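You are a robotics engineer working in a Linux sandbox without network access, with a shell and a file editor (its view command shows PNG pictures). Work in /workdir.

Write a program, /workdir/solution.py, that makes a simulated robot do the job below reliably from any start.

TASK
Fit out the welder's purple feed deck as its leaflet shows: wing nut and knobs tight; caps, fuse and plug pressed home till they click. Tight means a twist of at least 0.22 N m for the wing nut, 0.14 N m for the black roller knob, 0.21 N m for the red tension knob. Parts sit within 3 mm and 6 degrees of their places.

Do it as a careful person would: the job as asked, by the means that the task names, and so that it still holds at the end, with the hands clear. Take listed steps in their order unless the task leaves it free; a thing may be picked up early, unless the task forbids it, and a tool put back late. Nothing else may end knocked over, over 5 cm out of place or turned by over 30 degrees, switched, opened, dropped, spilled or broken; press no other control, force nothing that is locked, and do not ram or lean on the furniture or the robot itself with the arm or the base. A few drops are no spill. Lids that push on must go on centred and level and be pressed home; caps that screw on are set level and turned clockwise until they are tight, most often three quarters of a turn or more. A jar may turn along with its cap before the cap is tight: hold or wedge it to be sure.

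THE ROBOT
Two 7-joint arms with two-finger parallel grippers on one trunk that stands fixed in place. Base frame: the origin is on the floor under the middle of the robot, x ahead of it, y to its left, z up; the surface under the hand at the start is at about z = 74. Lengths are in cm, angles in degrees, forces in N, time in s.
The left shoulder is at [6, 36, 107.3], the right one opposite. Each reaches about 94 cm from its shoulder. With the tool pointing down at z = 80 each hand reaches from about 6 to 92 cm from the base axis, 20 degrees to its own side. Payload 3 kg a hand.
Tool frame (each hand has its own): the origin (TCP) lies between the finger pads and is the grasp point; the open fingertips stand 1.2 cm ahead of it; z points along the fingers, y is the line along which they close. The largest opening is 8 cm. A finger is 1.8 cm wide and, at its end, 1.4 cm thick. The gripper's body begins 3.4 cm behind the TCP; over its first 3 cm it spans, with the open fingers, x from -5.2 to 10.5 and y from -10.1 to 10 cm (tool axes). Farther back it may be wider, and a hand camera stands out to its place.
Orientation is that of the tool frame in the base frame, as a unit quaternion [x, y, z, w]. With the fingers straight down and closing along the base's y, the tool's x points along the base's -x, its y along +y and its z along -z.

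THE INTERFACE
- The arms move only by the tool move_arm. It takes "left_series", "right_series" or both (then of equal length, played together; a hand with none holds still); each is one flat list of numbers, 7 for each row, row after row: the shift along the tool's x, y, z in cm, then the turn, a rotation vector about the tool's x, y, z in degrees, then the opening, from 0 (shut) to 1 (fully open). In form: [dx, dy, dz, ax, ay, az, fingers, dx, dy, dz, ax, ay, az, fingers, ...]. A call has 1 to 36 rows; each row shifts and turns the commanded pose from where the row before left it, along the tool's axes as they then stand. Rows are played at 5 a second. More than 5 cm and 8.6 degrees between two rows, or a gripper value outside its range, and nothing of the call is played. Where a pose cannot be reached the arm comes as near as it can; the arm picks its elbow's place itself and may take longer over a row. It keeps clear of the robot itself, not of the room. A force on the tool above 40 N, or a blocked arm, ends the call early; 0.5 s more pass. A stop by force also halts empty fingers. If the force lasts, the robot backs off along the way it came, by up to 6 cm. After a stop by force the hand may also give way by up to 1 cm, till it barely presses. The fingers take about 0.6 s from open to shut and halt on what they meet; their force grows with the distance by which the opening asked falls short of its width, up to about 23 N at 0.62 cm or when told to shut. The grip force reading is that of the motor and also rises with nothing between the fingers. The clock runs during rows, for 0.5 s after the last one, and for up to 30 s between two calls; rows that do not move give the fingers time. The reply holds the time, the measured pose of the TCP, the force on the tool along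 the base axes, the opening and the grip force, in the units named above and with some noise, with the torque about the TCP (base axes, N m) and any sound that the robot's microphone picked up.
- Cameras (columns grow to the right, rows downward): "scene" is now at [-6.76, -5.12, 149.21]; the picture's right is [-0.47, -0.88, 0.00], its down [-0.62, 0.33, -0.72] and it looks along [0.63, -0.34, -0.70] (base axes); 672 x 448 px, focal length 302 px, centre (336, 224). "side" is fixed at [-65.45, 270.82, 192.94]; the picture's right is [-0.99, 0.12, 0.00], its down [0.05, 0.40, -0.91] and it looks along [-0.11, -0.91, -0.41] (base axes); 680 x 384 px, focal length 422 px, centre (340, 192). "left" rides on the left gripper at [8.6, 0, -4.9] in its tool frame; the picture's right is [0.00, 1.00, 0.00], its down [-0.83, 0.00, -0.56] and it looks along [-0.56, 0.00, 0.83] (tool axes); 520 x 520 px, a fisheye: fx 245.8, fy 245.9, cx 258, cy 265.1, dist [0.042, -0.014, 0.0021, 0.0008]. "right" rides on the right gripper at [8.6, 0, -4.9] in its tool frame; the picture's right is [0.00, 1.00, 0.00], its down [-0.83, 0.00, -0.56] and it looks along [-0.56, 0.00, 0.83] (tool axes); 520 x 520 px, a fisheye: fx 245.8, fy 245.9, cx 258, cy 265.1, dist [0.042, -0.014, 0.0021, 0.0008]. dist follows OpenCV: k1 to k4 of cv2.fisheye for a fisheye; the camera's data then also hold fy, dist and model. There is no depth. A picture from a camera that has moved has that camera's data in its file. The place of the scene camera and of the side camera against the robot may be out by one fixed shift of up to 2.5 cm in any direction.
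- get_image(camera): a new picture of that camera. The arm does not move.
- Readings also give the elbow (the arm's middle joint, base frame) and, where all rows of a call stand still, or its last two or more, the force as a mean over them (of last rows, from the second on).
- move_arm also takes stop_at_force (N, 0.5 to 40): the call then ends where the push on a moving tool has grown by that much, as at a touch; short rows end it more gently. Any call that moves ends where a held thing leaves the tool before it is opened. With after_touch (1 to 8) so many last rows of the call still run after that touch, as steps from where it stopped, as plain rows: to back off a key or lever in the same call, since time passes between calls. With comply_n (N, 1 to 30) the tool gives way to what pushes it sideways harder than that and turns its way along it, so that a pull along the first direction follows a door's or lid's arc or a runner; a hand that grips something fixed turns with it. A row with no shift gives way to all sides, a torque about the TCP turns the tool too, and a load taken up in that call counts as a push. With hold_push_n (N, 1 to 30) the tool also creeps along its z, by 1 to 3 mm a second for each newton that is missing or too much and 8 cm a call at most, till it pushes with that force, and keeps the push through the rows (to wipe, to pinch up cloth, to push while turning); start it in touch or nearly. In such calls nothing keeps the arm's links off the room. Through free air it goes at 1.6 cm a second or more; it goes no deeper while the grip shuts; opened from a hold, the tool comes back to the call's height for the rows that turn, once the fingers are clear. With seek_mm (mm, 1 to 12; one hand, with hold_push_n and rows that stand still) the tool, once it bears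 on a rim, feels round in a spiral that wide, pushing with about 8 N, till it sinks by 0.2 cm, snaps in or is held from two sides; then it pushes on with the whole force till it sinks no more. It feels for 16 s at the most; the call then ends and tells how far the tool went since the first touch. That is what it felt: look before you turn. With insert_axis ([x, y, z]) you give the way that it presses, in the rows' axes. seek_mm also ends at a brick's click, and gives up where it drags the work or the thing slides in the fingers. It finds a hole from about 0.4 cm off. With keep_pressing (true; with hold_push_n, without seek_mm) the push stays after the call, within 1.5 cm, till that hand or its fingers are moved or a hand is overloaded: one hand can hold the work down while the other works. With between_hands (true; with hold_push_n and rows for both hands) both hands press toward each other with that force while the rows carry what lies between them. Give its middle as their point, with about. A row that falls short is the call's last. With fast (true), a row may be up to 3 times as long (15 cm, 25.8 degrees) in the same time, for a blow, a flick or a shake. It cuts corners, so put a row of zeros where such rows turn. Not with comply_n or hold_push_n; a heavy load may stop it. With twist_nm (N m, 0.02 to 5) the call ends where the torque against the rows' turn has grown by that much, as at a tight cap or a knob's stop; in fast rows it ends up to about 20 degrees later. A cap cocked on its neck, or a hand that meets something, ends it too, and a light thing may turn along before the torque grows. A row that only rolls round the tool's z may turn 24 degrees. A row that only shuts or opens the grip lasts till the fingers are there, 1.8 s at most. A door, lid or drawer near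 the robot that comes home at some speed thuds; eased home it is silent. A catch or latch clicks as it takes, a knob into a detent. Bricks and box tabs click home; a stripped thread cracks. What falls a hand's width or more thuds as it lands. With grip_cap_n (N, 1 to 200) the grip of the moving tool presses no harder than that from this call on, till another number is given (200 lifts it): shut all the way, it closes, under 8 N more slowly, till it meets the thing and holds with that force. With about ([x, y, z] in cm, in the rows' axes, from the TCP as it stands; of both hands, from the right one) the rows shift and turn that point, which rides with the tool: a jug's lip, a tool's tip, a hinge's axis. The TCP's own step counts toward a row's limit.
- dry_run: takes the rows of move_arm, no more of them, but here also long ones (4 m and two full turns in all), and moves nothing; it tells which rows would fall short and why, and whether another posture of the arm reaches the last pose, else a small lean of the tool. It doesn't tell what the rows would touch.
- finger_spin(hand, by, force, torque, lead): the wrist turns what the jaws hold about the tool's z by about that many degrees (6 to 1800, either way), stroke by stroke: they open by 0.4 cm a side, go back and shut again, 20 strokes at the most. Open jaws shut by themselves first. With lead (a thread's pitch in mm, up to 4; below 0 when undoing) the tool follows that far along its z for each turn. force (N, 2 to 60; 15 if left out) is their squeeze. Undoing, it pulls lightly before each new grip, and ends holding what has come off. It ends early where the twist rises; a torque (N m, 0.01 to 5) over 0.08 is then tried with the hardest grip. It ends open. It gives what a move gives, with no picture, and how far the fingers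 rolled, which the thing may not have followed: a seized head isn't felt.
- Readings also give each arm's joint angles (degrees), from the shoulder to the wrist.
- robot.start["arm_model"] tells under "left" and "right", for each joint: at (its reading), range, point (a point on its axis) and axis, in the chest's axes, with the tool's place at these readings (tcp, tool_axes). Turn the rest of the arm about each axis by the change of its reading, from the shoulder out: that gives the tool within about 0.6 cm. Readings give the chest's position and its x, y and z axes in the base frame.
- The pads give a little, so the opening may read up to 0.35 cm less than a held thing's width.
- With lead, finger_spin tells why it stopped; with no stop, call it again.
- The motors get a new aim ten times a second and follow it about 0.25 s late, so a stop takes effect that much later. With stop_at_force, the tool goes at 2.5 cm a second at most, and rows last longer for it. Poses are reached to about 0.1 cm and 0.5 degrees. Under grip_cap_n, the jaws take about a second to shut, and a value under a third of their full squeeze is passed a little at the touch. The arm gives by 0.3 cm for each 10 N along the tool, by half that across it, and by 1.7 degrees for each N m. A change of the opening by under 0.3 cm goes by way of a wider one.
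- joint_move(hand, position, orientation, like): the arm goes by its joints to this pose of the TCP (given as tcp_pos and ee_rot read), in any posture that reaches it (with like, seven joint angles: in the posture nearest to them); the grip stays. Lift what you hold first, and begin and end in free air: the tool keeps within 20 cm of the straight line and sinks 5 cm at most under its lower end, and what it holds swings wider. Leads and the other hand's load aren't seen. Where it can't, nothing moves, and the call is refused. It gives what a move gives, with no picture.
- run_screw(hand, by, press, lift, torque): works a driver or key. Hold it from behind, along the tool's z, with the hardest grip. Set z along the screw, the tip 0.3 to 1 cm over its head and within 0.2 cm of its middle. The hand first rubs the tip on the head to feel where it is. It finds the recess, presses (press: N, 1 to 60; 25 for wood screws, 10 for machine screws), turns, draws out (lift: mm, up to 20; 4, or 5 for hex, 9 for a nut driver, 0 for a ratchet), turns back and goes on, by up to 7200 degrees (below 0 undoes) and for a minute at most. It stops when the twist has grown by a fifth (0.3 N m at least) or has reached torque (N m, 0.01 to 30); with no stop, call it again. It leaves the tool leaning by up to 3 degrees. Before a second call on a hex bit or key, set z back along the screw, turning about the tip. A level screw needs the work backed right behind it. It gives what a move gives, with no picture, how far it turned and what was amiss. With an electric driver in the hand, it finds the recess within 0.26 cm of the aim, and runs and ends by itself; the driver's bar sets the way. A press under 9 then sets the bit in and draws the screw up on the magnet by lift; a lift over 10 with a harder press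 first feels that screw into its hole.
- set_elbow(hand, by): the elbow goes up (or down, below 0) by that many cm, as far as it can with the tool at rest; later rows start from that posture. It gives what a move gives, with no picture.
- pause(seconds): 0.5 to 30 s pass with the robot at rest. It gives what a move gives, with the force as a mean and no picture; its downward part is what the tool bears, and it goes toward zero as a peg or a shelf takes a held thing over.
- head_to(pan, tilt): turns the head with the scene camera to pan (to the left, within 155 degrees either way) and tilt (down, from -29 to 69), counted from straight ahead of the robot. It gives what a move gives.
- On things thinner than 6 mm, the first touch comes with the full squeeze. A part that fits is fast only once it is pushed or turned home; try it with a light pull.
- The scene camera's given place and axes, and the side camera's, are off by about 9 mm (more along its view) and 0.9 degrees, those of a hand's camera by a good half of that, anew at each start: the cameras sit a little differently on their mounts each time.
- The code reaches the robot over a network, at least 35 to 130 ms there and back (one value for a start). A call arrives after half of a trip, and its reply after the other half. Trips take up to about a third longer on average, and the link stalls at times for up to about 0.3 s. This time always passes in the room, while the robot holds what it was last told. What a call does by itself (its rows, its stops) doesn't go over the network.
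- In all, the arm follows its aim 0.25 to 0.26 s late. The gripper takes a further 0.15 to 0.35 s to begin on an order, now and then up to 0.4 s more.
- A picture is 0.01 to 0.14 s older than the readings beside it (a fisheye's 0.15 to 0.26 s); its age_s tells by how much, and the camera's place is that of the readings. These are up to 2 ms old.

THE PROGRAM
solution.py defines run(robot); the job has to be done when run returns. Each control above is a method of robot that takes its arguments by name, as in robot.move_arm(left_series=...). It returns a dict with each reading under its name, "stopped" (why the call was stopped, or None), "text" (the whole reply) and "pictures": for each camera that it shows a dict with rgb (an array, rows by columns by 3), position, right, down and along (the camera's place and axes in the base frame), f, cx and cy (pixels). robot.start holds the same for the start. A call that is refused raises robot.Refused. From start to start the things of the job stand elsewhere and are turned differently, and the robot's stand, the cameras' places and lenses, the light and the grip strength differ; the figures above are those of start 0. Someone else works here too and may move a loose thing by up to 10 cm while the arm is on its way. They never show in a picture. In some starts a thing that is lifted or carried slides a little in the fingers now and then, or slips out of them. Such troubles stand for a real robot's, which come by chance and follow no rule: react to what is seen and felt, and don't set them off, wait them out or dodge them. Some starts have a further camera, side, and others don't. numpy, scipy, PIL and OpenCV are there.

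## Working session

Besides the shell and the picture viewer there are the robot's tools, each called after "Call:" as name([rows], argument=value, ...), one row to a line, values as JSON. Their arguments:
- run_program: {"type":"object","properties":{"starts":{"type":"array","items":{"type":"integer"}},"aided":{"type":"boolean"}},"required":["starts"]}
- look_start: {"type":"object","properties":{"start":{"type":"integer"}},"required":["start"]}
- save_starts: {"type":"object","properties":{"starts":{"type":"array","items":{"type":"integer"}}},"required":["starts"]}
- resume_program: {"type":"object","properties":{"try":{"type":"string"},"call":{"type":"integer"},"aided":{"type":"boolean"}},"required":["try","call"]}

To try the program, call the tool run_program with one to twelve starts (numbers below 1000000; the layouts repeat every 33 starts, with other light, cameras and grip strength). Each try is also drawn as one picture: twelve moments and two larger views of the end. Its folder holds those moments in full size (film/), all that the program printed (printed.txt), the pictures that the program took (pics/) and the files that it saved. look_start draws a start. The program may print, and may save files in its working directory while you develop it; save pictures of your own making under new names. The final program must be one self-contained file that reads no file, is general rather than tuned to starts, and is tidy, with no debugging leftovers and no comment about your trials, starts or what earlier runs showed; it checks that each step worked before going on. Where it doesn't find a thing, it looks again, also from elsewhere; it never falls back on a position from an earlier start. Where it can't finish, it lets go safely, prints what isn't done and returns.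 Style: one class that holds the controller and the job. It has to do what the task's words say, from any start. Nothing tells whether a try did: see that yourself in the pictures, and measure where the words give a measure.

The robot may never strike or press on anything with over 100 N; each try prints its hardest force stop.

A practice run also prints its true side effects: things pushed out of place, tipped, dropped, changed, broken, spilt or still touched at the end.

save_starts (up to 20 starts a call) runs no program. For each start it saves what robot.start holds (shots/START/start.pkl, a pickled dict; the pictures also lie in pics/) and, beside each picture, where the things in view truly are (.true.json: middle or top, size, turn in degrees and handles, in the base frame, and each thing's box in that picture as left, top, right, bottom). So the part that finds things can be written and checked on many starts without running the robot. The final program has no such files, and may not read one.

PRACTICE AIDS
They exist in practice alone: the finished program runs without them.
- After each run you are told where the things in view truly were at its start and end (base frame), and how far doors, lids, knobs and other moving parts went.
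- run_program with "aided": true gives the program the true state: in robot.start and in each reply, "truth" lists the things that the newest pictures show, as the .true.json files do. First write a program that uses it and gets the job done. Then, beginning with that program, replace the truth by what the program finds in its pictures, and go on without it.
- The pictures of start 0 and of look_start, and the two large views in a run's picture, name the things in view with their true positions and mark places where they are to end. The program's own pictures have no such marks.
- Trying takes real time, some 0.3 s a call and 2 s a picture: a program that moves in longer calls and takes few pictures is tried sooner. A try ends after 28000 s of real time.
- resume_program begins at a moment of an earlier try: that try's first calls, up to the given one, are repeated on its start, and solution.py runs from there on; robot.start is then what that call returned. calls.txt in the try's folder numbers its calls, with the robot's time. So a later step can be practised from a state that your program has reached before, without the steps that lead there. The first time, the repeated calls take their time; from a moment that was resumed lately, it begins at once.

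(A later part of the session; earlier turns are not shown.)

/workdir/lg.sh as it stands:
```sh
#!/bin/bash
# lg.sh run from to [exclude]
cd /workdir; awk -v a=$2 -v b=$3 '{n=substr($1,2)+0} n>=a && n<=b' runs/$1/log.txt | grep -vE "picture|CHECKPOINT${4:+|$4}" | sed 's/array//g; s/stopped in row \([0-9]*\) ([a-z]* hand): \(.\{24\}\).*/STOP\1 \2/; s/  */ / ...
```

```bash
cd /workdir && ./lg.sh 032_start2 488 540 | cut -c1-200; echo; ./lg.sh 032_start8 95 135 | cut -c1-200; sed -n '104,110p' runs/032_start8/replies.txt | cut -c1-330; grep -h -E "REFUSED|LEAP" runs/032*/log.txt | sed 's/array//g; s/  */ /g' | cut -c1-330 | head -8
```

```text
[490] 798.5 DONE inlet guide 0.01 0.90 (([0.03, -0. , -0.03]), 0)
[490] 798.5 TAKE outlet guide right lean -10 yaw 34.09 opening 1.90 turns False
[494] 804.5 refit outlet guide [-2.05 -29.93 0.02] moved 0.10 yaw 34.75 share 0.81 miss (([0.06, 0.03, -0.05]), 0)
[499] 812.3 shut [-0.03 0. -0.04] | at [-1.65 -29.72 3.34] yaw 34.69 F [-0.23 -0.15 0.1] T [0. 0. 0.] w 1.27 33.70
[501] 813.1 hold outlet guide moved [0.03 0. 0.05] [0. -0. -0.] share 0.76 true-held (([0.03, -0.01, 0.03]), 0)
[502] 814.5 TROUBLE the right hand finds no way to the place of the outlet guide
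[505] 818.6 DROP | at [-1.68 -29.68 12.44] yaw 34.69 F [-0.5 0.3 0.5] T [-0.01 0.01 -0.03] w 0.01 23.00
[506] 820.2 TROUBLE the outlet guide slipped out of the fingers
[515] 832.3 SEARCH outlet guide [-2.04 -29.95 1.02] 19 0.77 (90, (([0.07, -0.01, -0.05]), 90)) (([-6.68, -24.5 , 0.02]), 37.0, 90)
[528] 854.7 SEARCH outlet guide [-6.74 -24.49 0.67] 13 0.68 (90, (([0.05, 0.03, -0.05]), 90)) (([-6.68, -24.5 , 0.02]), 37.0, 90)
[528] 854.7 TAKE outlet guide right lean 0 yaw 126.56 opening 4.48 turns True
[532] 874.9 refit outlet guide [-7.75 -23.16 0.67] moved 0.06 yaw 36.61 share 0.84 miss (([0.08, -0.02, -0.05]), 90)
[535] 881.8 shut [0.02 -0. -0.06] | at [-6.29 -25.43 2.25] yaw 126.40 F [-0.82 -0.11 3.07] T [0.06 0.02 0.04] w 0.00 24.00
[536] 883.4 TROUBLE the fingers did not close on the outlet guide

[95] 202.4 refit spool [1.87 25.5 5.56] moved 0.08 yaw 0.18 share 0.80 miss (([-0.01, -0.01, -0.05]), 90)
[100] 210.5 shut [-0.04 -0. -0.03] | at [-0.33 25.54 9.23] yaw -89.84 F [-0.08 0.09 0.11] T [0.01 0.03 0.] w 4.41 26.10
[102] 211.2 hold spool moved [-0.04 -0.01 0.07] [0. -0. -0.] share 0.71 true-held (([-0.03, 0. , -0.05]), 90)
[104] 220.5 seating 3.90 0.10
[106] 221.3 hold spool moved [-0.11 -0.01 0.08] [0.34 -0. 0.4] share 0.28 true-held (([-0.07, -2.01, -0.1]), 1)
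[106] 221.3 deck seen off [0.01 -0.01] -0.09 0.82
[109] 225.6 DROP | at [0.6 13. 15.26] yaw 0.16 F [0.1 -2.8 -0.4] T [-0.07 -0.01 -0.02] w 0.00 20.10 STOP1 the force on the tool pa
[110] 227.4 TROUBLE the spool slipped out of the fingers
[119] 243.8 POST spool 1.68 0.05 (([0.82, 3.99, 4.01]), 2.0, 90)
[124] 255.5 LEAP [23.2 39.8 17. 85.9 30.5 37.9 -77.3] [([67.98, 34.43, -25.37, 100.4 , 77.31, 18.57, -78.01]), ([91.79, 44.81, -48.47, 102.06, 97.27, 16.1 , -69.94]), ([1
[131] 263.6 SEARCH spool [0.68 9.26 5.] 19 0.00 False (([0.82, 3.99, 4.01]), 2.0, 90)
[104] move_arm {'right_series': 32} right joints allow a turn about the tool's z of: [100.0, -250.0]
[105] move_arm {'right_series': 1} right joints allow a turn about the tool's z of: [100.0, -250.0]
[106] get_image {'camera': 'right'} 
[107] move_arm {'right_series': 6} right joints allow a turn about the tool's z of: [100.0, -260.0]
[108] move_arm {'right_series': 1} right joints allow a turn about the tool's z of: [100.0, -260.0]
[109] move_arm {'right_series': 1} right joints allow a turn about the tool's z of: [100.0, -250.0] stops so far: 1, the hardest at 47 N stopped in row 1 (right hand): the force on the tool passed its limit at 47 N (the readings are from after the stop); the commanded pose is now the measured one
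[110] move_arm {'right_series': 3} right joints allow a turn about the tool's z of: [100.0, -250.0] stops so far: 1, the hardest at 47 N
[502] 880.6 LEAP [ 6.8 34.8 38.4 124.8 -40. 33.3 -194.4] [([ 57.24, -0.51, -27.66, 139.39, -0.34, 41.01, -150.06]), ([ 92.16, -13.93, -72.93, 139.61, -18.65, 46.06, -102.2 ]), ([ 106.02, 31.57, -100.34, 135.48, 37.77, 57.21, -109.1 ])] [ 53.45 -28.67 99. ]
[506] 888.9 REFUSED [ 89.9 -12.6 -70.6 139.7 -16.9 45.8 -103.4] [([ 57.24, -0.51, -27.66, 139.39, -0.34, 41.01, -150.06]), ([ 92.16, -13.93, -72.93, 139.61, -18.65, 46.06, -102.2 ]), ([ 106.02, 31.57, -100.34, 135.48, 37.77, 57.21, -109.1 ])] it found no way there; nothing moved
[103] 203.0 LEAP [13.3 63.8 5.1 44.9 5.6 88.8 30.3] [([-59.98, -13.63, 67.28, 137.26, 16.64, 49.31, -14.33])] [ 53.53 -29.3 99. ]
[195] 336.5 LEAP [ 12.2 76.5 5.5 42.7 -6.5 40.9 -178.4] [([ 29.54, 68.17, -42.9 , 35.45, 46.67, 103.4 , 21.67])] [ 75.7 -12.94 94. ]
[48] 78.2 LEAP [42.9 49.8 1.2 61.4 -1. 68.7 43.9] [([ 60.37, 52.33, -30.37, 57.58, 24.4 , 75.59, 34.35]), ([ 72.35, 63.43, -60.55, 55.54, 51.58, 83.72, 26.23])] [ 61.8 -17.2 98. ]
[507] 862.3 LEAP [ -2. 60.3 -15.4 78.1 6.4 20. 21.9] [([103.24, 25.89, -46.13, 142.68, 5.27, 8.95, 58.35]), ([134.26, 62.11, -70.54, 135.35, 78.39, 37.49, 10.32])] [38.32 3.35 83.42]
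[517] 885.2 LEAP [129. 62.5 -61. 132.5 80.9 26.1 9.4] [([ 64.47, -1.15, -35.01, 150.89, -18.74, 19.81, 41.43]), ([-26.63, -6.43, 34.45, 137.71, 4.91, 47.7 , -5.62])] [ 53.52 -29.32 99. ]
[501] 831.2 LEAP [121.3 44.4 -53.4 136.3 49.9 12.4 29.9] [([114.5 , 6.86, -58.89, 139.65, -34.48, 26.76, 86.19]), ([ 46.08, 3.85, 9.46, 138.52, -44.64, 30.63, 93.03]), ([-35.76, -47.61, 97.06, 138. , 48.63, 32.62, 27.71])] [37.24 6.01 94. ]
```

```bash
cd /workdir && grep -n "passed" runs/032_start7/replies.txt | cut -c1-300; W=150 ./lg.sh 032_start7 735 900 "over|twist" | cut -c1-150 | awk 'NR<12 || NR%4==0' | head -40
```

```text
713:[713] move_arm {'right_series': 1} right joints allow a turn about the tool's z of: [290.0, -110.0] stops so far: 1, the hardest at 40 N stopped in row 1 (right hand): the force on the tool passed its limit at 40 N (the readings are from after the stop); the commanded pose is now the measured on
[743] 1212.8 down True height 1.10 of 0.70 | at [2.7 -12.42 9.79] yaw 134.97 F [0. -0.5 -0.5] T [-0.03 0.02 -0.02] w 2.65 30.70 STOP3 the force on the
[753] 1220.8 down True height 1.07 of 0.70 | at [2.65 -12.48 9.76] yaw 134.82 F [2.1 2.4 0.2] T [0.09 0.01 0.02] w 2.65 30.60 STOP2 the force on the t
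[761] 1227.5 down True height 1.02 of 0.70 | at [2.76 -12.6 9.71] yaw 134.97 F [0.8 0.8 0.7] T [0.06 0.01 -0.03] w 2.65 30.90 STOP3 the force on the t
[771] 1235.8 down True height 1.05 of 0.70 | at [2.83 -12.6 9.74] yaw 134.82 F [-3.7 2.3 -0.4] T [0.04 0.07 -0.02] w 2.65 30.70 STOP3 the force on the
[781] 1243.8 down True height 1.08 of 0.70 | at [3. -12.61 9.77] yaw 134.97 F [-3.8 0.7 0.8] T [0.02 0.05 -0.02] w 2.66 30.80 STOP2 the force on the t
[786] 1248.1 down True height 1.08 of 0.70 | at [2.99 -12.58 9.77] yaw 134.87 F [-1.2 -0.5 0.8] T [-0.01 0.01 -0.01] w 2.66 30.70 STOP3 the force on t
[796] 1256.3 down True height 1.11 of 0.70 | at [2.78 -12.4 9.8] yaw 134.72 F [-1. -1.5 0.5] T [-0.02 0.03 0.01] w 2.66 30.90 STOP3 the force on the t
[801] 1260.8 down True height 1.11 of 0.70 | at [2.77 -12.41 9.8] yaw 134.97 F [-0.3 -1.3 0.3] T [0.03 0.07 -0.02] w 2.66 30.90 STOP3 the force on the
[811] 1268.9 down True height 1.12 of 0.70 | at [2.69 -12.37 9.81] yaw 134.82 F [1.4 0.2 1.1] T [0.03 0.03 0.02] w 2.65 31.30 STOP3 the force on the t
[821] 1277.0 down True height 1.15 of 0.70 | at [2.67 -12.4 9.84] yaw 134.97 F [1.2 0.4 0.7] T [0.05 0.05 -0.01] w 2.65 31.20 STOP3 the force on the t
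[826] 1281.3 down True height 1.10 of 0.70 | at [2.67 -12.43 9.79] yaw 134.72 F [1. 0.7 -0.1] T [0.03 -0.01 0.01] w 2.65 30.90 STOP3 the force on the 
[836] 1289.6 down True height 1.07 of 0.70 | at [2.72 -12.57 9.76] yaw 134.97 F [1.5 1.6 0.4] T [0.07 -0.01 0.01] w 2.65 30.60 STOP3 the force on the 
[873] 1320.2 down True height 1.05 of 0.70 | at [3. -12.61 9.74] yaw 134.97 F [-2.6 0.1 0.6] T [0.01 0.06 0.] w 2.65 31.10 STOP3 the force on the tool
[891] 1350.7 SEARCH red knob [-22.98 27.37 0.99] 19 0.78 (0, (([0.09, 0.04, 0.]), 0)) (([-22.87, 27.39, -0.01]), -106.0, 0)
```

```bash
cd /workdir && ls && wc -l src/*.py && cat build.sh final.sh lg.sh lg2.sh keep.sh
```

```text
__pycache__
ba.py
base0.py
build.sh
cases.py
data
deck.pkl
dev.py
elbow_all.pkl
exp
exp_head.py
fake.py
final.sh
geo.py
keep.sh
kin0.py
lg.sh
lg2.sh
lib.py
mont.py
off.py
offj.py
pics
rep.py
runs
runs_006_start1.npy
shots
show.sh
shp.py
solution.py
src
src_v1
src_v2
start0
sum51.py
t1.py
t10.py
t11.py
t12.py
t13.py
t14.py
t15.py
t16.py
t17.py
t18.py
t19.py
t2.py
t20.py
t21.py
t22.py
t23.py
t24.py
t25.py
t26.py
t27.py
t28.py
t29.py
t3.py
t30.py
t31.py
t32.py
t33.py
t34.py
t35.py
t36.py
t37.py
t38.py
t39.py
t4.py
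t40.py
t41.py
t42.py
t43.py
t44.py
t45.py
t46.py
t47.py
t48.py
t49.py
t5.py
t50.py
t51.py
t52.py
t53.py
t54.py
t55.py
t6.py
t7.py
t8.py
t9.py
tab.py
v
   231 src/10_geometry.py
   177 src/20_robot.py
   137 src/30_shapes.py
   205 src/40_vision.py
   185 src/45_finding.py
    36 src/49_class.py
   306 src/50_motion.py
   131 src/55_looking.py
   181 src/57_searching.py
   121 src/60_handling.py
   164 src/65_fitting.py
   181 src/70_mounting.py
    97 src/80_job.py
  2152 total
#!/bin/bash
# usage: build.sh [extra files...]
cd /workdir; cat src/[1-8]*.py "$@" > solution.py; python3 -m py_compile solution.py
#!/bin/bash
# final.sh [out]: the tidy program without development aids
cd /workdir; out=${1:-solution.py}
cat src/[1-8]*.py | grep -v '#dev$' | sed -E 's/^    (.*)  #dedent$/\1/; s/ as refusal:  #refused/:/' > $out
cat >> $out <<'EOT'


def run(robot):
    FeedDeckFitter(robot).run()
EOT
python3 -m py_compile $out
#!/bin/bash
# lg.sh run from to [exclude]
cd /workdir; awk -v a=$2 -v b=$3 '{n=substr($1,2)+0} n>=a && n<=b' runs/$1/log.txt | grep -vE "picture|CHECKPOINT${4:+|$4}" | sed 's/array//g; s/stopped in row \([0-9]*\) ([a-z]* hand): \(.\{24\}\).*/STOP\1 \2/; s/  */ /g; s/\[ /[/g; s/ \]/]/g; s/ None *$//' | cut -c1-${W:-170}
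#!/bin/bash
# lg2.sh run pattern : compact grep of a log
cd /workdir; grep -E "$2" runs/$1/log.txt | sed 's/array//g; s/np.float64//g; s/stopped in row \([0-9]*\) ([a-z]* hand): \(.\{24\}\).*/STOP\1 \2/; s/  */ /g; s/\[ /[/g; s/ \]/]/g; s/ None *$//; s/[()]//g; s/ F \[.*T \[[^]]*\]//' | cut -c1-${W:-170}
#!/bin/bash
# keep.sh run... : copy logs and hand pictures out of runs/ before they are cleaned
cd /workdir; for r in "$@"; do for d in runs/$r; do b=$(basename $d); mkdir -p data/$b/pics; cp $d/log.pkl $d/log.txt $d/ck_surveyed.pkl data/$b/ 2>/dev/null; cp $d/pics/*_left.* $d/pics/*_right.* data/$b/pics/ 2>/dev/null; done; done
```

```bash
cd /workdir && cat src/65_fitting.py src/70_mounting.py
```

```text
    # ---- Taking and setting down ----

    def held_pose(self, hand):
        return self.pose(hand) @ self.held[hand]["seat"]

    def refit(self, name, views, spread=0.4):
        """Corrects the place of a resting part by pictures of it. Returns the share of its edges that match."""
        spec, pose = PARTS[name], self.things[name]["pose"]
        middle = carry(pose, spec["middle"])
        turns = 8 * bool(spec["period"] or 10 < tilt_of(pose) < 170)
        pose, share = fit_edges(spec["solids"], pose, views, [spread, spread, 0, 0, 0, turns], (8, 5, 3, 2, 1.5),
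                                self.covers(middle, but=(name,)), axes=shift(*middle))
        self.note("refit", name, (inverse(self.on_deck()) @ pose)[:3, 3], "moved", gap(pose, self.things[name]["pose"])[0], "yaw", yaw_of(pose), "share", share, "miss", self.true_miss(name, pose))  #dev
        self.add_thing(name, spec["solids"], pose)
        return share

    def take(self, grasp):
        """Picks a part up, after a close look at it."""
        hand, name = grasp["hand"], grasp["name"]
        expected = self.things[name]["pose"]
        lift = LIFT + max(0.0, PARTS[name]["travel"] - self.above_seat(name))
        self.note("TAKE", name, hand, "lean", grasp["lean"], "yaw", split_turn(grasp["tool"])[1], "opening", grasp["opening"], "turns", grasp["turns"])  #dev
        self.set_fingers(hand, grasp["opening"])
        if not self.go(hand, shift(z=HOVER) @ grasp["tool"], [grasp["tool"]]):
            self.spurned.append(grasp["tool"])
            raise Trouble(f"the {hand} hand finds no way to the {name}")
        if self.refit(name, [self.look(hand)]) < 0.45:
            self.lose(name)
            raise Trouble(f"the {name} is not where it was")
        tool = self.things[name]["pose"] @ inverse(expected) @ grasp["tool"]
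        if self.hand_slack(tool, grasp["opening"]) < -0.1:
            raise Trouble(f"the {name} has to be taken in another way")
        self.settle(hand, shift(z=HOVER) @ tool, within=0.08)
        self.move_by(hand, -HOVER * UP, step=0.25, stop_at_force=4)
        if self.pose(hand)[2, 3] > tool[2, 3] + 0.35:
            self.tell(hand, "blocked")  #dev
            self.spurned.append(grasp["tool"])
            self.lose(name)
            raise Trouble(f"the fingers met something on their way round the {name}")
        self.settle(hand, shift(z=(self.pose(hand) - tool)[2, 3] + 0.05 if self.state["stopped"] else 0) @ tool, within=0.06)
        missed = (inverse(self.pose(hand)) @ tool)[:3, 3] * [1, 0, 1]
        self.set_fingers(hand, 0.0)
        self.tell(hand, "shut", missed)  #dev
        rest = self.things[name]["pose"]
        self.lose(name)
        if self.width(hand) < 0.3 or abs(self.width(hand) + 0.1 - grasp["width"]) > (1.5 if grasp["turns"] else 0.3):
            self.set_fingers(hand, grasp["opening"])
            raise Trouble(f"the fingers did not close on the {name}")
        seat = shift(*missed) @ grasp["seat"]
        self.held[hand] = held = dict(grasp, seat=seat, seen=seat, rest=rest, width=self.width(hand) + 0.1)
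        held["seen"] = self.seen_in_hand(hand, self.look(hand), [0.3 if grasp["turns"] else 0.05, 0.05, 0.05, 0, 0, 0])
        if gap(held["seen"], seat)[0] > 0.12:
            held["seat"] = held["seen"]
        self.move_by(hand, lift * UP)

    def seen_in_hand(self, hand, view, spread):
        """The held part's pose in the tool's frame that fits the picture. The spread counts along level axes,
        y being the line of the fingers; for a hand that lies on its side, along its own."""
        held, axes = self.held[hand], view["tool"]
        if abs(axes[2, 1]) < 0.7:
            axes = shift(*axes[:3, 3]) @ turn(z=np.degrees(np.arctan2(-axes[0, 1], axes[1, 1])))
        pose, share = fit_edges(PARTS[held["name"]]["solids"], view["tool"] @ held["seen"], [view], spread,
                                (10, 6, 4, 3, 2, 1.5), axes=axes)
        seen = inverse(view["tool"]) @ pose
        self.note("hold", held["name"], "moved", seen[:3, 3] - held["seen"][:3, 3], rotation_vector(seen @ inverse(held["seen"])), "share", share, "true-held", self.true_miss(held["name"], view["tool"] @ held["seat"]))  #dev
        return seen if share > 0.35 else held["seen"]

    def check_hold(self, hand, view):
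        """Notes how the part has slid in the fingers since it was last seen there."""
        held = self.held[hand]
        if held["name"] == "spool":
            held["seat"] = held["seen"] = self.seen_in_hand(hand, view, [0.3, 0.1, 0.3, 1, 0, 1])
            return
        seen = self.seen_in_hand(hand, view, [0.01, 0.01, 0.4, 0.2, 0.7, 0])
        slid, turned = gap(seen, held["seen"])
        if slid > 0.07 or turned > 2 or held["name"] == "pressure arm":
            held["seat"], held["seen"] = seen @ inverse(held["seen"]) @ held["seat"], seen

    def let_go(self, hand, pose):
        """Opens the fingers, notes the part as resting at the pose, and takes the hand away from it."""
        name, level = self.held[hand]["name"], abs(self.aim[hand][2, 2]) < 0.3
        self.held[hand] = None
        self.add_thing(name, PARTS[name]["solids"], pose)
        for _ in range(2):
            self.set_fingers(hand, FULL_OPENING if level else self.width(hand) + 0.6)
            if self.width(hand) < self.opening[hand] + 0.2:
                break
        if level:
            for pose in way_poses(self.aim[hand], self.aim[hand] @ shift(z=-WITHDRAWAL), step=0.3):
                self.play(hand, [pose], rest=2)
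        self.move_by(hand, (HOVER + 2 * level) * UP, step=0.7)

    def lose(self, name):
        self.last_seen[name] = carry(self.things.pop(name)["pose"], PARTS[name]["middle"])

    def openness(self, spot, but=None):
        """How far a spot on the table is from the nearest thing, or from the table's edge."""
        return min((inverse(self.on_deck()) @ [*spot, 1])[0] - TABLE_FRONT,
                   *(clearance(thing["solids"], thing["pose"], spot[None] + 0.4 * UP)[0]
                     for name, thing in self.things.items() if name not in ("table", but)))

    def set_down(self, hand):
        """Puts the held part on a roomy spot in front of the deck, as upright as it will go.
        The spool goes back where it stood, as does a part for which there is no spot."""
        held = self.held[hand]
        name, (tool, tilt) = held["name"], self.righting(held)
        self.note("SET DOWN", name, "tilt", tilt)  #dev
        spec, here = PARTS[name], self.pose(hand)[:3, 3]

        def cost(spot):
            reach = np.hypot(*(spot - self.chain["right"]["points"][0])[:2])
            return 0.05 * np.linalg.norm(spot - here) + 0.25 * abs(reach - 55) - min(self.openness(spot), 9.0 + spec["radius"])

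        spots = [self.on_deck(x, y)[:3, 3] for x in range(-28, -12, 3) for y in range(-18, 34, 3)]
        goals = [shift(*spot) @ turn(z=yaw) @ tool for spot in sorted(spots, key=cost)[:30]
                 for yaw in (0, 45, -45, 90, -90, 135, -135, 180) if name != "spool"]
        roomy = (goal for goal in goals if self.hand_slack(goal, held["width"] + 1, ("table",), self.load(hand)) > 0.8)
        for goal in itertools.chain(roomy, [held["rest"] @ inverse(held["seat"])]):
            if self.go(hand, shift(z=HOVER) @ goal, [goal]):
                break
        else:
            raise Trouble(f"there is no spot to set the {name} down")
        floor = carry(goal @ held["seat"], spec["corners"])[:, 2].min()
        self.check_hold(hand, self.look(hand))
        self.move_by(hand, (floor + 0.6 - carry(self.held_pose(hand), spec["corners"])[:, 2].min()) * UP, step=0.5)
        self.feel(hand, -1.2 * UP, force=3)
        pose = self.held_pose(hand)
        self.let_go(hand, pose)
        self.lose(name)
        if abs(pose[2, 2]) < 0.5 and not spec["two_sided"]:
            self.laid[name] = pose[:3, 2]

    def drag(self, name):
        """Draws a part out into the open, with the shut fingertips on its top. Returns whether there was a way."""
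        spec, pose = PARTS[name], self.things[name]["pose"]
        corners, middle = carry(pose, spec["corners"]), carry(pose, spec["middle"])
        body = np.c_[corners + 0.1 * UP, np.zeros(len(corners))]
        foot, top = (np.r_[middle[:2], height] for height in (corners[:, 2].min(), corners[:, 2].max()))
        least = min(0.0, self.slack(body, [name])) - 0.1
        ways = [np.r_[offset, 0] for length in (2.5, 5.0) for offset in circle(length)]
        for way in sorted(ways, key=lambda way: -self.openness(foot + way, name))[:24]:
            shares = np.linspace(0, 1, 9)
            if any(self.slack(placed(shift(*share * way), body), [name]) < least for share in shares):
                continue
            for lean, yaw, hand in itertools.product((0, 15, -15, 30, -30, 42, -45), range(-180, 180, 30), HANDS):
                tool = facing(top, (0.9 * np.sign(lean), 0, FINGERTIP), yaw, lean)
                path = [shift(*share * way - 0.1 * UP) @ tool for share in shares]
                if self.has_failed(tool) or any(self.hand_slack(step, 0, [name]) < 0.1 for step in path) \
                        or not self.in_reach(hand, tool):
                    continue
                self.set_fingers(hand, 0.0)
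                if self.go(hand, shift(z=2.0) @ tool, path):
                    self.note("DRAG", name, hand, way, lean, yaw)  #dev
                    self.settle(hand, shift(z=0.6) @ tool, within=0.1)
                    self.lose(name)
                    self.spurned.append(tool)
                    if self.feel(hand, (foot[2] - top[2] - 0.4) * UP, force=4):
                        self.move_by(hand, way, step=0.4, stop_at_force=12)
                        self.last_seen[name] = middle + way
                    self.tell(hand, "dragged")  #dev
                    self.move_by(hand, HOVER * UP)
                    return True
        return False

    # ---- Putting a part on the deck ----

    def track_deck(self, hand, view):
        """Follows the deck, which stands loose, if the picture has it a little off. Returns whether it shows the deck."""
        deck = self.on_deck()
        covers = self.covers(deck[:3, 3], but=("deck",), reach=18)
        covers.append((PARTS[self.held[hand]["name"]]["solids"], view["tool"] @ self.held[hand]["seen"]))
        pose, share = fit_edges(DECK, deck, [view], [0.3, 0.3, 0, 0, 0, 1], (8, 5, 3, 2, 1.5), covers)
        self.note("deck seen off", (pose - deck)[:2, 3], yaw_of(pose) - yaw_of(deck), share)  #dev
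        if share > 0.5 and gap(pose, deck)[0] + 0.15 * gap(pose, deck)[1] > 0.1:
            self.move_deck(pose)
        return share > 0.35

    def move_deck(self, pose):
        moved = pose @ inverse(self.on_deck())
        for name in ("deck", *self.mounted):
            self.add_thing(name, self.things[name]["solids"], moved @ self.things[name]["pose"])

    def approach(self, hand):
        """Takes the held part over its place and has a look at both. Returns the way in which it is to be seated."""
        held = self.held[hand]
        name, spec = held["name"], PARTS[held["name"]]
        for again in (False, True):
            for seating in itertools.islice(self.seatings(hand, held), 8):
                tool = seating["tool"]
                stroke = [tool @ turn(z=angle) for angle in range(0, STROKE + 1, 15) if spec["fixing"] == "screw"]
                if self.go(hand, shift(z=spec["travel"] + 1.5 + 1.5 * (name == "spool")) @ tool,
                           [shift(z=seating["short"]) @ tool, *stroke]):
                    break
            else:
                raise Trouble(f"the {hand} hand finds no way to the place of the {name}")
            self.note("seating", seating["short"], split_turn(seating["tool"])[1])  #dev
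            view = self.look(hand)
            self.check_hold(hand, view)
            if self.track_deck(hand, view) or again:
                return seating
            view = self.look_at(hand, self.on_deck(0, 0, 13.5)[:3, 3], 24, steep=70)
            deck = view and spot_deck(view)
            if deck is not None and gap(deck, self.on_deck())[0] > 0.4:
                self.move_deck(deck)

    def insert(self, hand):
        """Brings the held part onto its post or into its socket. Returns the pose that it has when it is home."""
        held = self.held[hand]
        name, spec = held["name"], PARTS[held["name"]]
        screwed, entry = spec["fixing"] == "screw", spec["travel"] + 0.35
        seating = self.approach(hand)
        target = self.on_deck() @ seating["place"]

        def tool_at(height):
            return shift(z=height) @ target @ inverse(held["seat"])

        def height():
            return self.pose(hand)[2, 3] - tool_at(0)[2, 3]

        def on_rim():
            bottom = seating["short"] - 0.1 if seating["short"] else -0.5
            touched = self.feel(hand, (bottom - height()) * UP, force=4 if screwed else 7)
            self.tell(hand, "down", touched, "height", height(), "of", spec["travel"])  #dev
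            return touched and height() > spec["travel"] + (0.3 if screwed else -0.25)

        self.slide(hand, tool_at(entry), step=0.5)
        for x, y in ((0, 0), *circle(0.13)[::4], *circle(0.26)[1::2]):
            self.settle(hand, shift(x, y) @ tool_at(entry), within=0.03)
            self.tell(hand, "over", (inverse(target) @ self.held_pose(hand))[:3, 3])  #dev
            if not on_rim():
                return target
            if seating["short"] <= 1 and not screwed and not (x or y):
                self.play(hand, [], rest=5, hold_push_n=2, seek_mm=2.5, insert_axis=(-self.aim[hand][2, :3]).tolist())
                self.tell(hand, "SEEK", "height", height(), (inverse(target) @ self.held_pose(hand))[:3, 3])  #dev
                if height() < spec["travel"] - 0.25:
                    self.move_by(hand, max(0.0, seating["short"] - height()) * UP)
                    return target
            self.move_by(hand, (entry - height()) * UP)
        raise Trouble(f"the {name} does not go onto its place")

    def roll(self, hand, angle, step=15.0, rest=0, **options):
        """Turns the hand about its fingers, clockwise seen from above."""
        count = int(abs(angle) / step - 1e-3) + 1
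        return self.play(hand, [self.aim[hand] @ turn(z=angle * (row + 1) / count) for row in range(count)], rest, **options)

    def catch_thread(self, hand):
        """Gives the held nut or knob its first half turn, and tries with a light pull whether the thread has it."""
        start = self.pose(hand)
        for x, y in ((0, 0), *circle(0.1)[::6], (0, 0)):
            self.roll(hand, STROKE, step=12, hold_push_n=4)
            self.tell(hand, "first stroke")  #dev
            low = self.pose(hand)[2, 3]
            self.move_by(hand, 0.55 * UP, step=0.15, rest=2)
            self.tell(hand, "pull")  #dev
            if self.pose(hand)[2, 3] < low + 0.17:
                self.move_by(hand, -0.4 * UP)
                return
            self.roll(hand, -STROKE, step=20)
            self.settle(hand, shift(x, y, 0.35) @ start, within=0.03)
            self.feel(hand, -0.9 * UP, force=4)
        self.move_by(hand, UP)
        raise Trouble(f"the thread does not take the {self.held[hand]['name']}")

    def screw(self, hand, target):
        """Runs the held nut or knob down its thread by half turns, tightens it and lets go."""
        held = self.held[hand]
        name, spec = held["name"], PARTS[held["name"]]
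        yaw, opening = split_turn(self.pose(hand))[1], max(held["width"] + 0.7, spec["clear"])
        seated = tool_pose((*target[:2, 3], (target @ inverse(held["seat"]))[2, 3]), yaw)

        def turned():
            return wrap(yaw - split_turn(self.aim[hand])[1] - STROKE / 2) + STROKE / 2

        self.catch_thread(hand)
        self.held[hand] = None
        self.add_thing(name, spec["solids"], target)
        twist, firm, tight = 0.0, [], False
        for stroke in range(1, 20):
            self.set_fingers(hand, opening)
            self.aim[hand] = self.pose(hand)
            self.roll(hand, -turned(), step=23)
            self.settle(hand, shift(z=max(0.0, spec["travel"] - stroke * spec["pitch"] * STROKE / 360)) @ seated, within=0.07)
            self.set_fingers(hand, 0.0)
            if self.width(hand) < 0.5 * held["width"]:
                self.lose(name)
                raise Trouble(f"the {name} has come off its thread")
            for _ in range(STROKE // 4):
                if tight or turned() > STROKE - 2:
                    break
                if twist > 0.07 or self.roll(hand, STROKE - turned(), twist_nm=0.12):
                    self.roll(hand, 4, rest=2)
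                    twist = self.state[hand + "_ft_torque"][2]
                    self.tell(hand, "  twist", turned())  #dev
                    self.spy(hand, name)  #dev
                    if firm or twist > 1.25 * spec["torque"]:
                        firm.append(twist)
                    tight = twist > 1.7 * spec["torque"] or len(firm) > 12 and sorted(firm)[-3] > 1.25 * spec["torque"]
            self.tell(hand, "stroke", stroke)  #dev
            if tight:
                break
        self.set_fingers(hand, opening)
        self.move_by(hand, HOVER * UP, step=0.7)
        if not tight:
            raise Failure(f"the {name} does not get tight")

    def press(self, hand, name):
        """Presses a part that sits on its place home with the shut fingertips."""
        spec = PARTS[name]
        top = carry(self.things[name]["pose"], [0, 0, spec["height"] + FINGERTIP])
        above = spec["travel"] + 0.3
        tools = [tool_pose(top, split_turn(self.aim[hand])[1] + yaw) for yaw in (0, 90, -90, 45, -45, 135, -135, 180)]
        self.set_fingers(hand, 0.0)
        if not any(self.hand_slack(tool, 0, (name,)) > 0.15 and self.go(hand, shift(z=above + 1) @ tool, [tool]) for tool in tools):
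            raise Trouble(f"the {hand} hand finds no way to press the {name}")
        self.settle(hand, shift(*top + above * UP - self.aim[hand][:3, 3]) @ self.aim[hand], within=0.1)
        for force in (20, 30):
            self.feel(hand, (top[2] - self.pose(hand)[2, 3] - 0.04 * force - 0.3) * UP, force)
            proud = self.pose(hand)[2, 3] - top[2]
            self.tell(hand, "press", proud, self.heard)  #dev
            if self.heard and proud < 0.25:
                break
        self.move_by(hand, HOVER * UP)
        if abs(proud) > (0.25 if self.heard else 0.1):
            self.lose(name)
            raise Trouble(f"the {name} does not click home")

    def inspect(self, hand, name):
        """Checks by sight that a part sits on its seat, from more sides if one picture leaves a doubt."""
        spec, seat, views = PARTS[name], self.things[name]["pose"], [self.look(hand)]
        height, merit = self.height_on_post(name, seat, views)
        if height > 0.25 or merit < 0.45:
            self.note("DOUBT", name, height, merit)  #dev
            views += self.look_round(carry(seat, [0, 0, spec["height"]]), 13 + spec["radius"], 2)
            height, merit = self.height_on_post(name, seat, views)
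        self.note("DONE", name, height, merit, self.true_miss(name, seat))  #dev
        if spec["fixing"] != "loose":
            if height > 0.35 and merit > LIKELY:
                raise Failure(f"the {name} is fast but sits too high")
        elif merit < 0.35:
            self.lose(name)
            raise Trouble(f"the {name} is not on its seat")
        elif height > 0.25:
            self.add_thing(name, spec["solids"], shift(z=height) @ seat)
            raise Trouble(f"the {name} has not gone down onto its seat")
```

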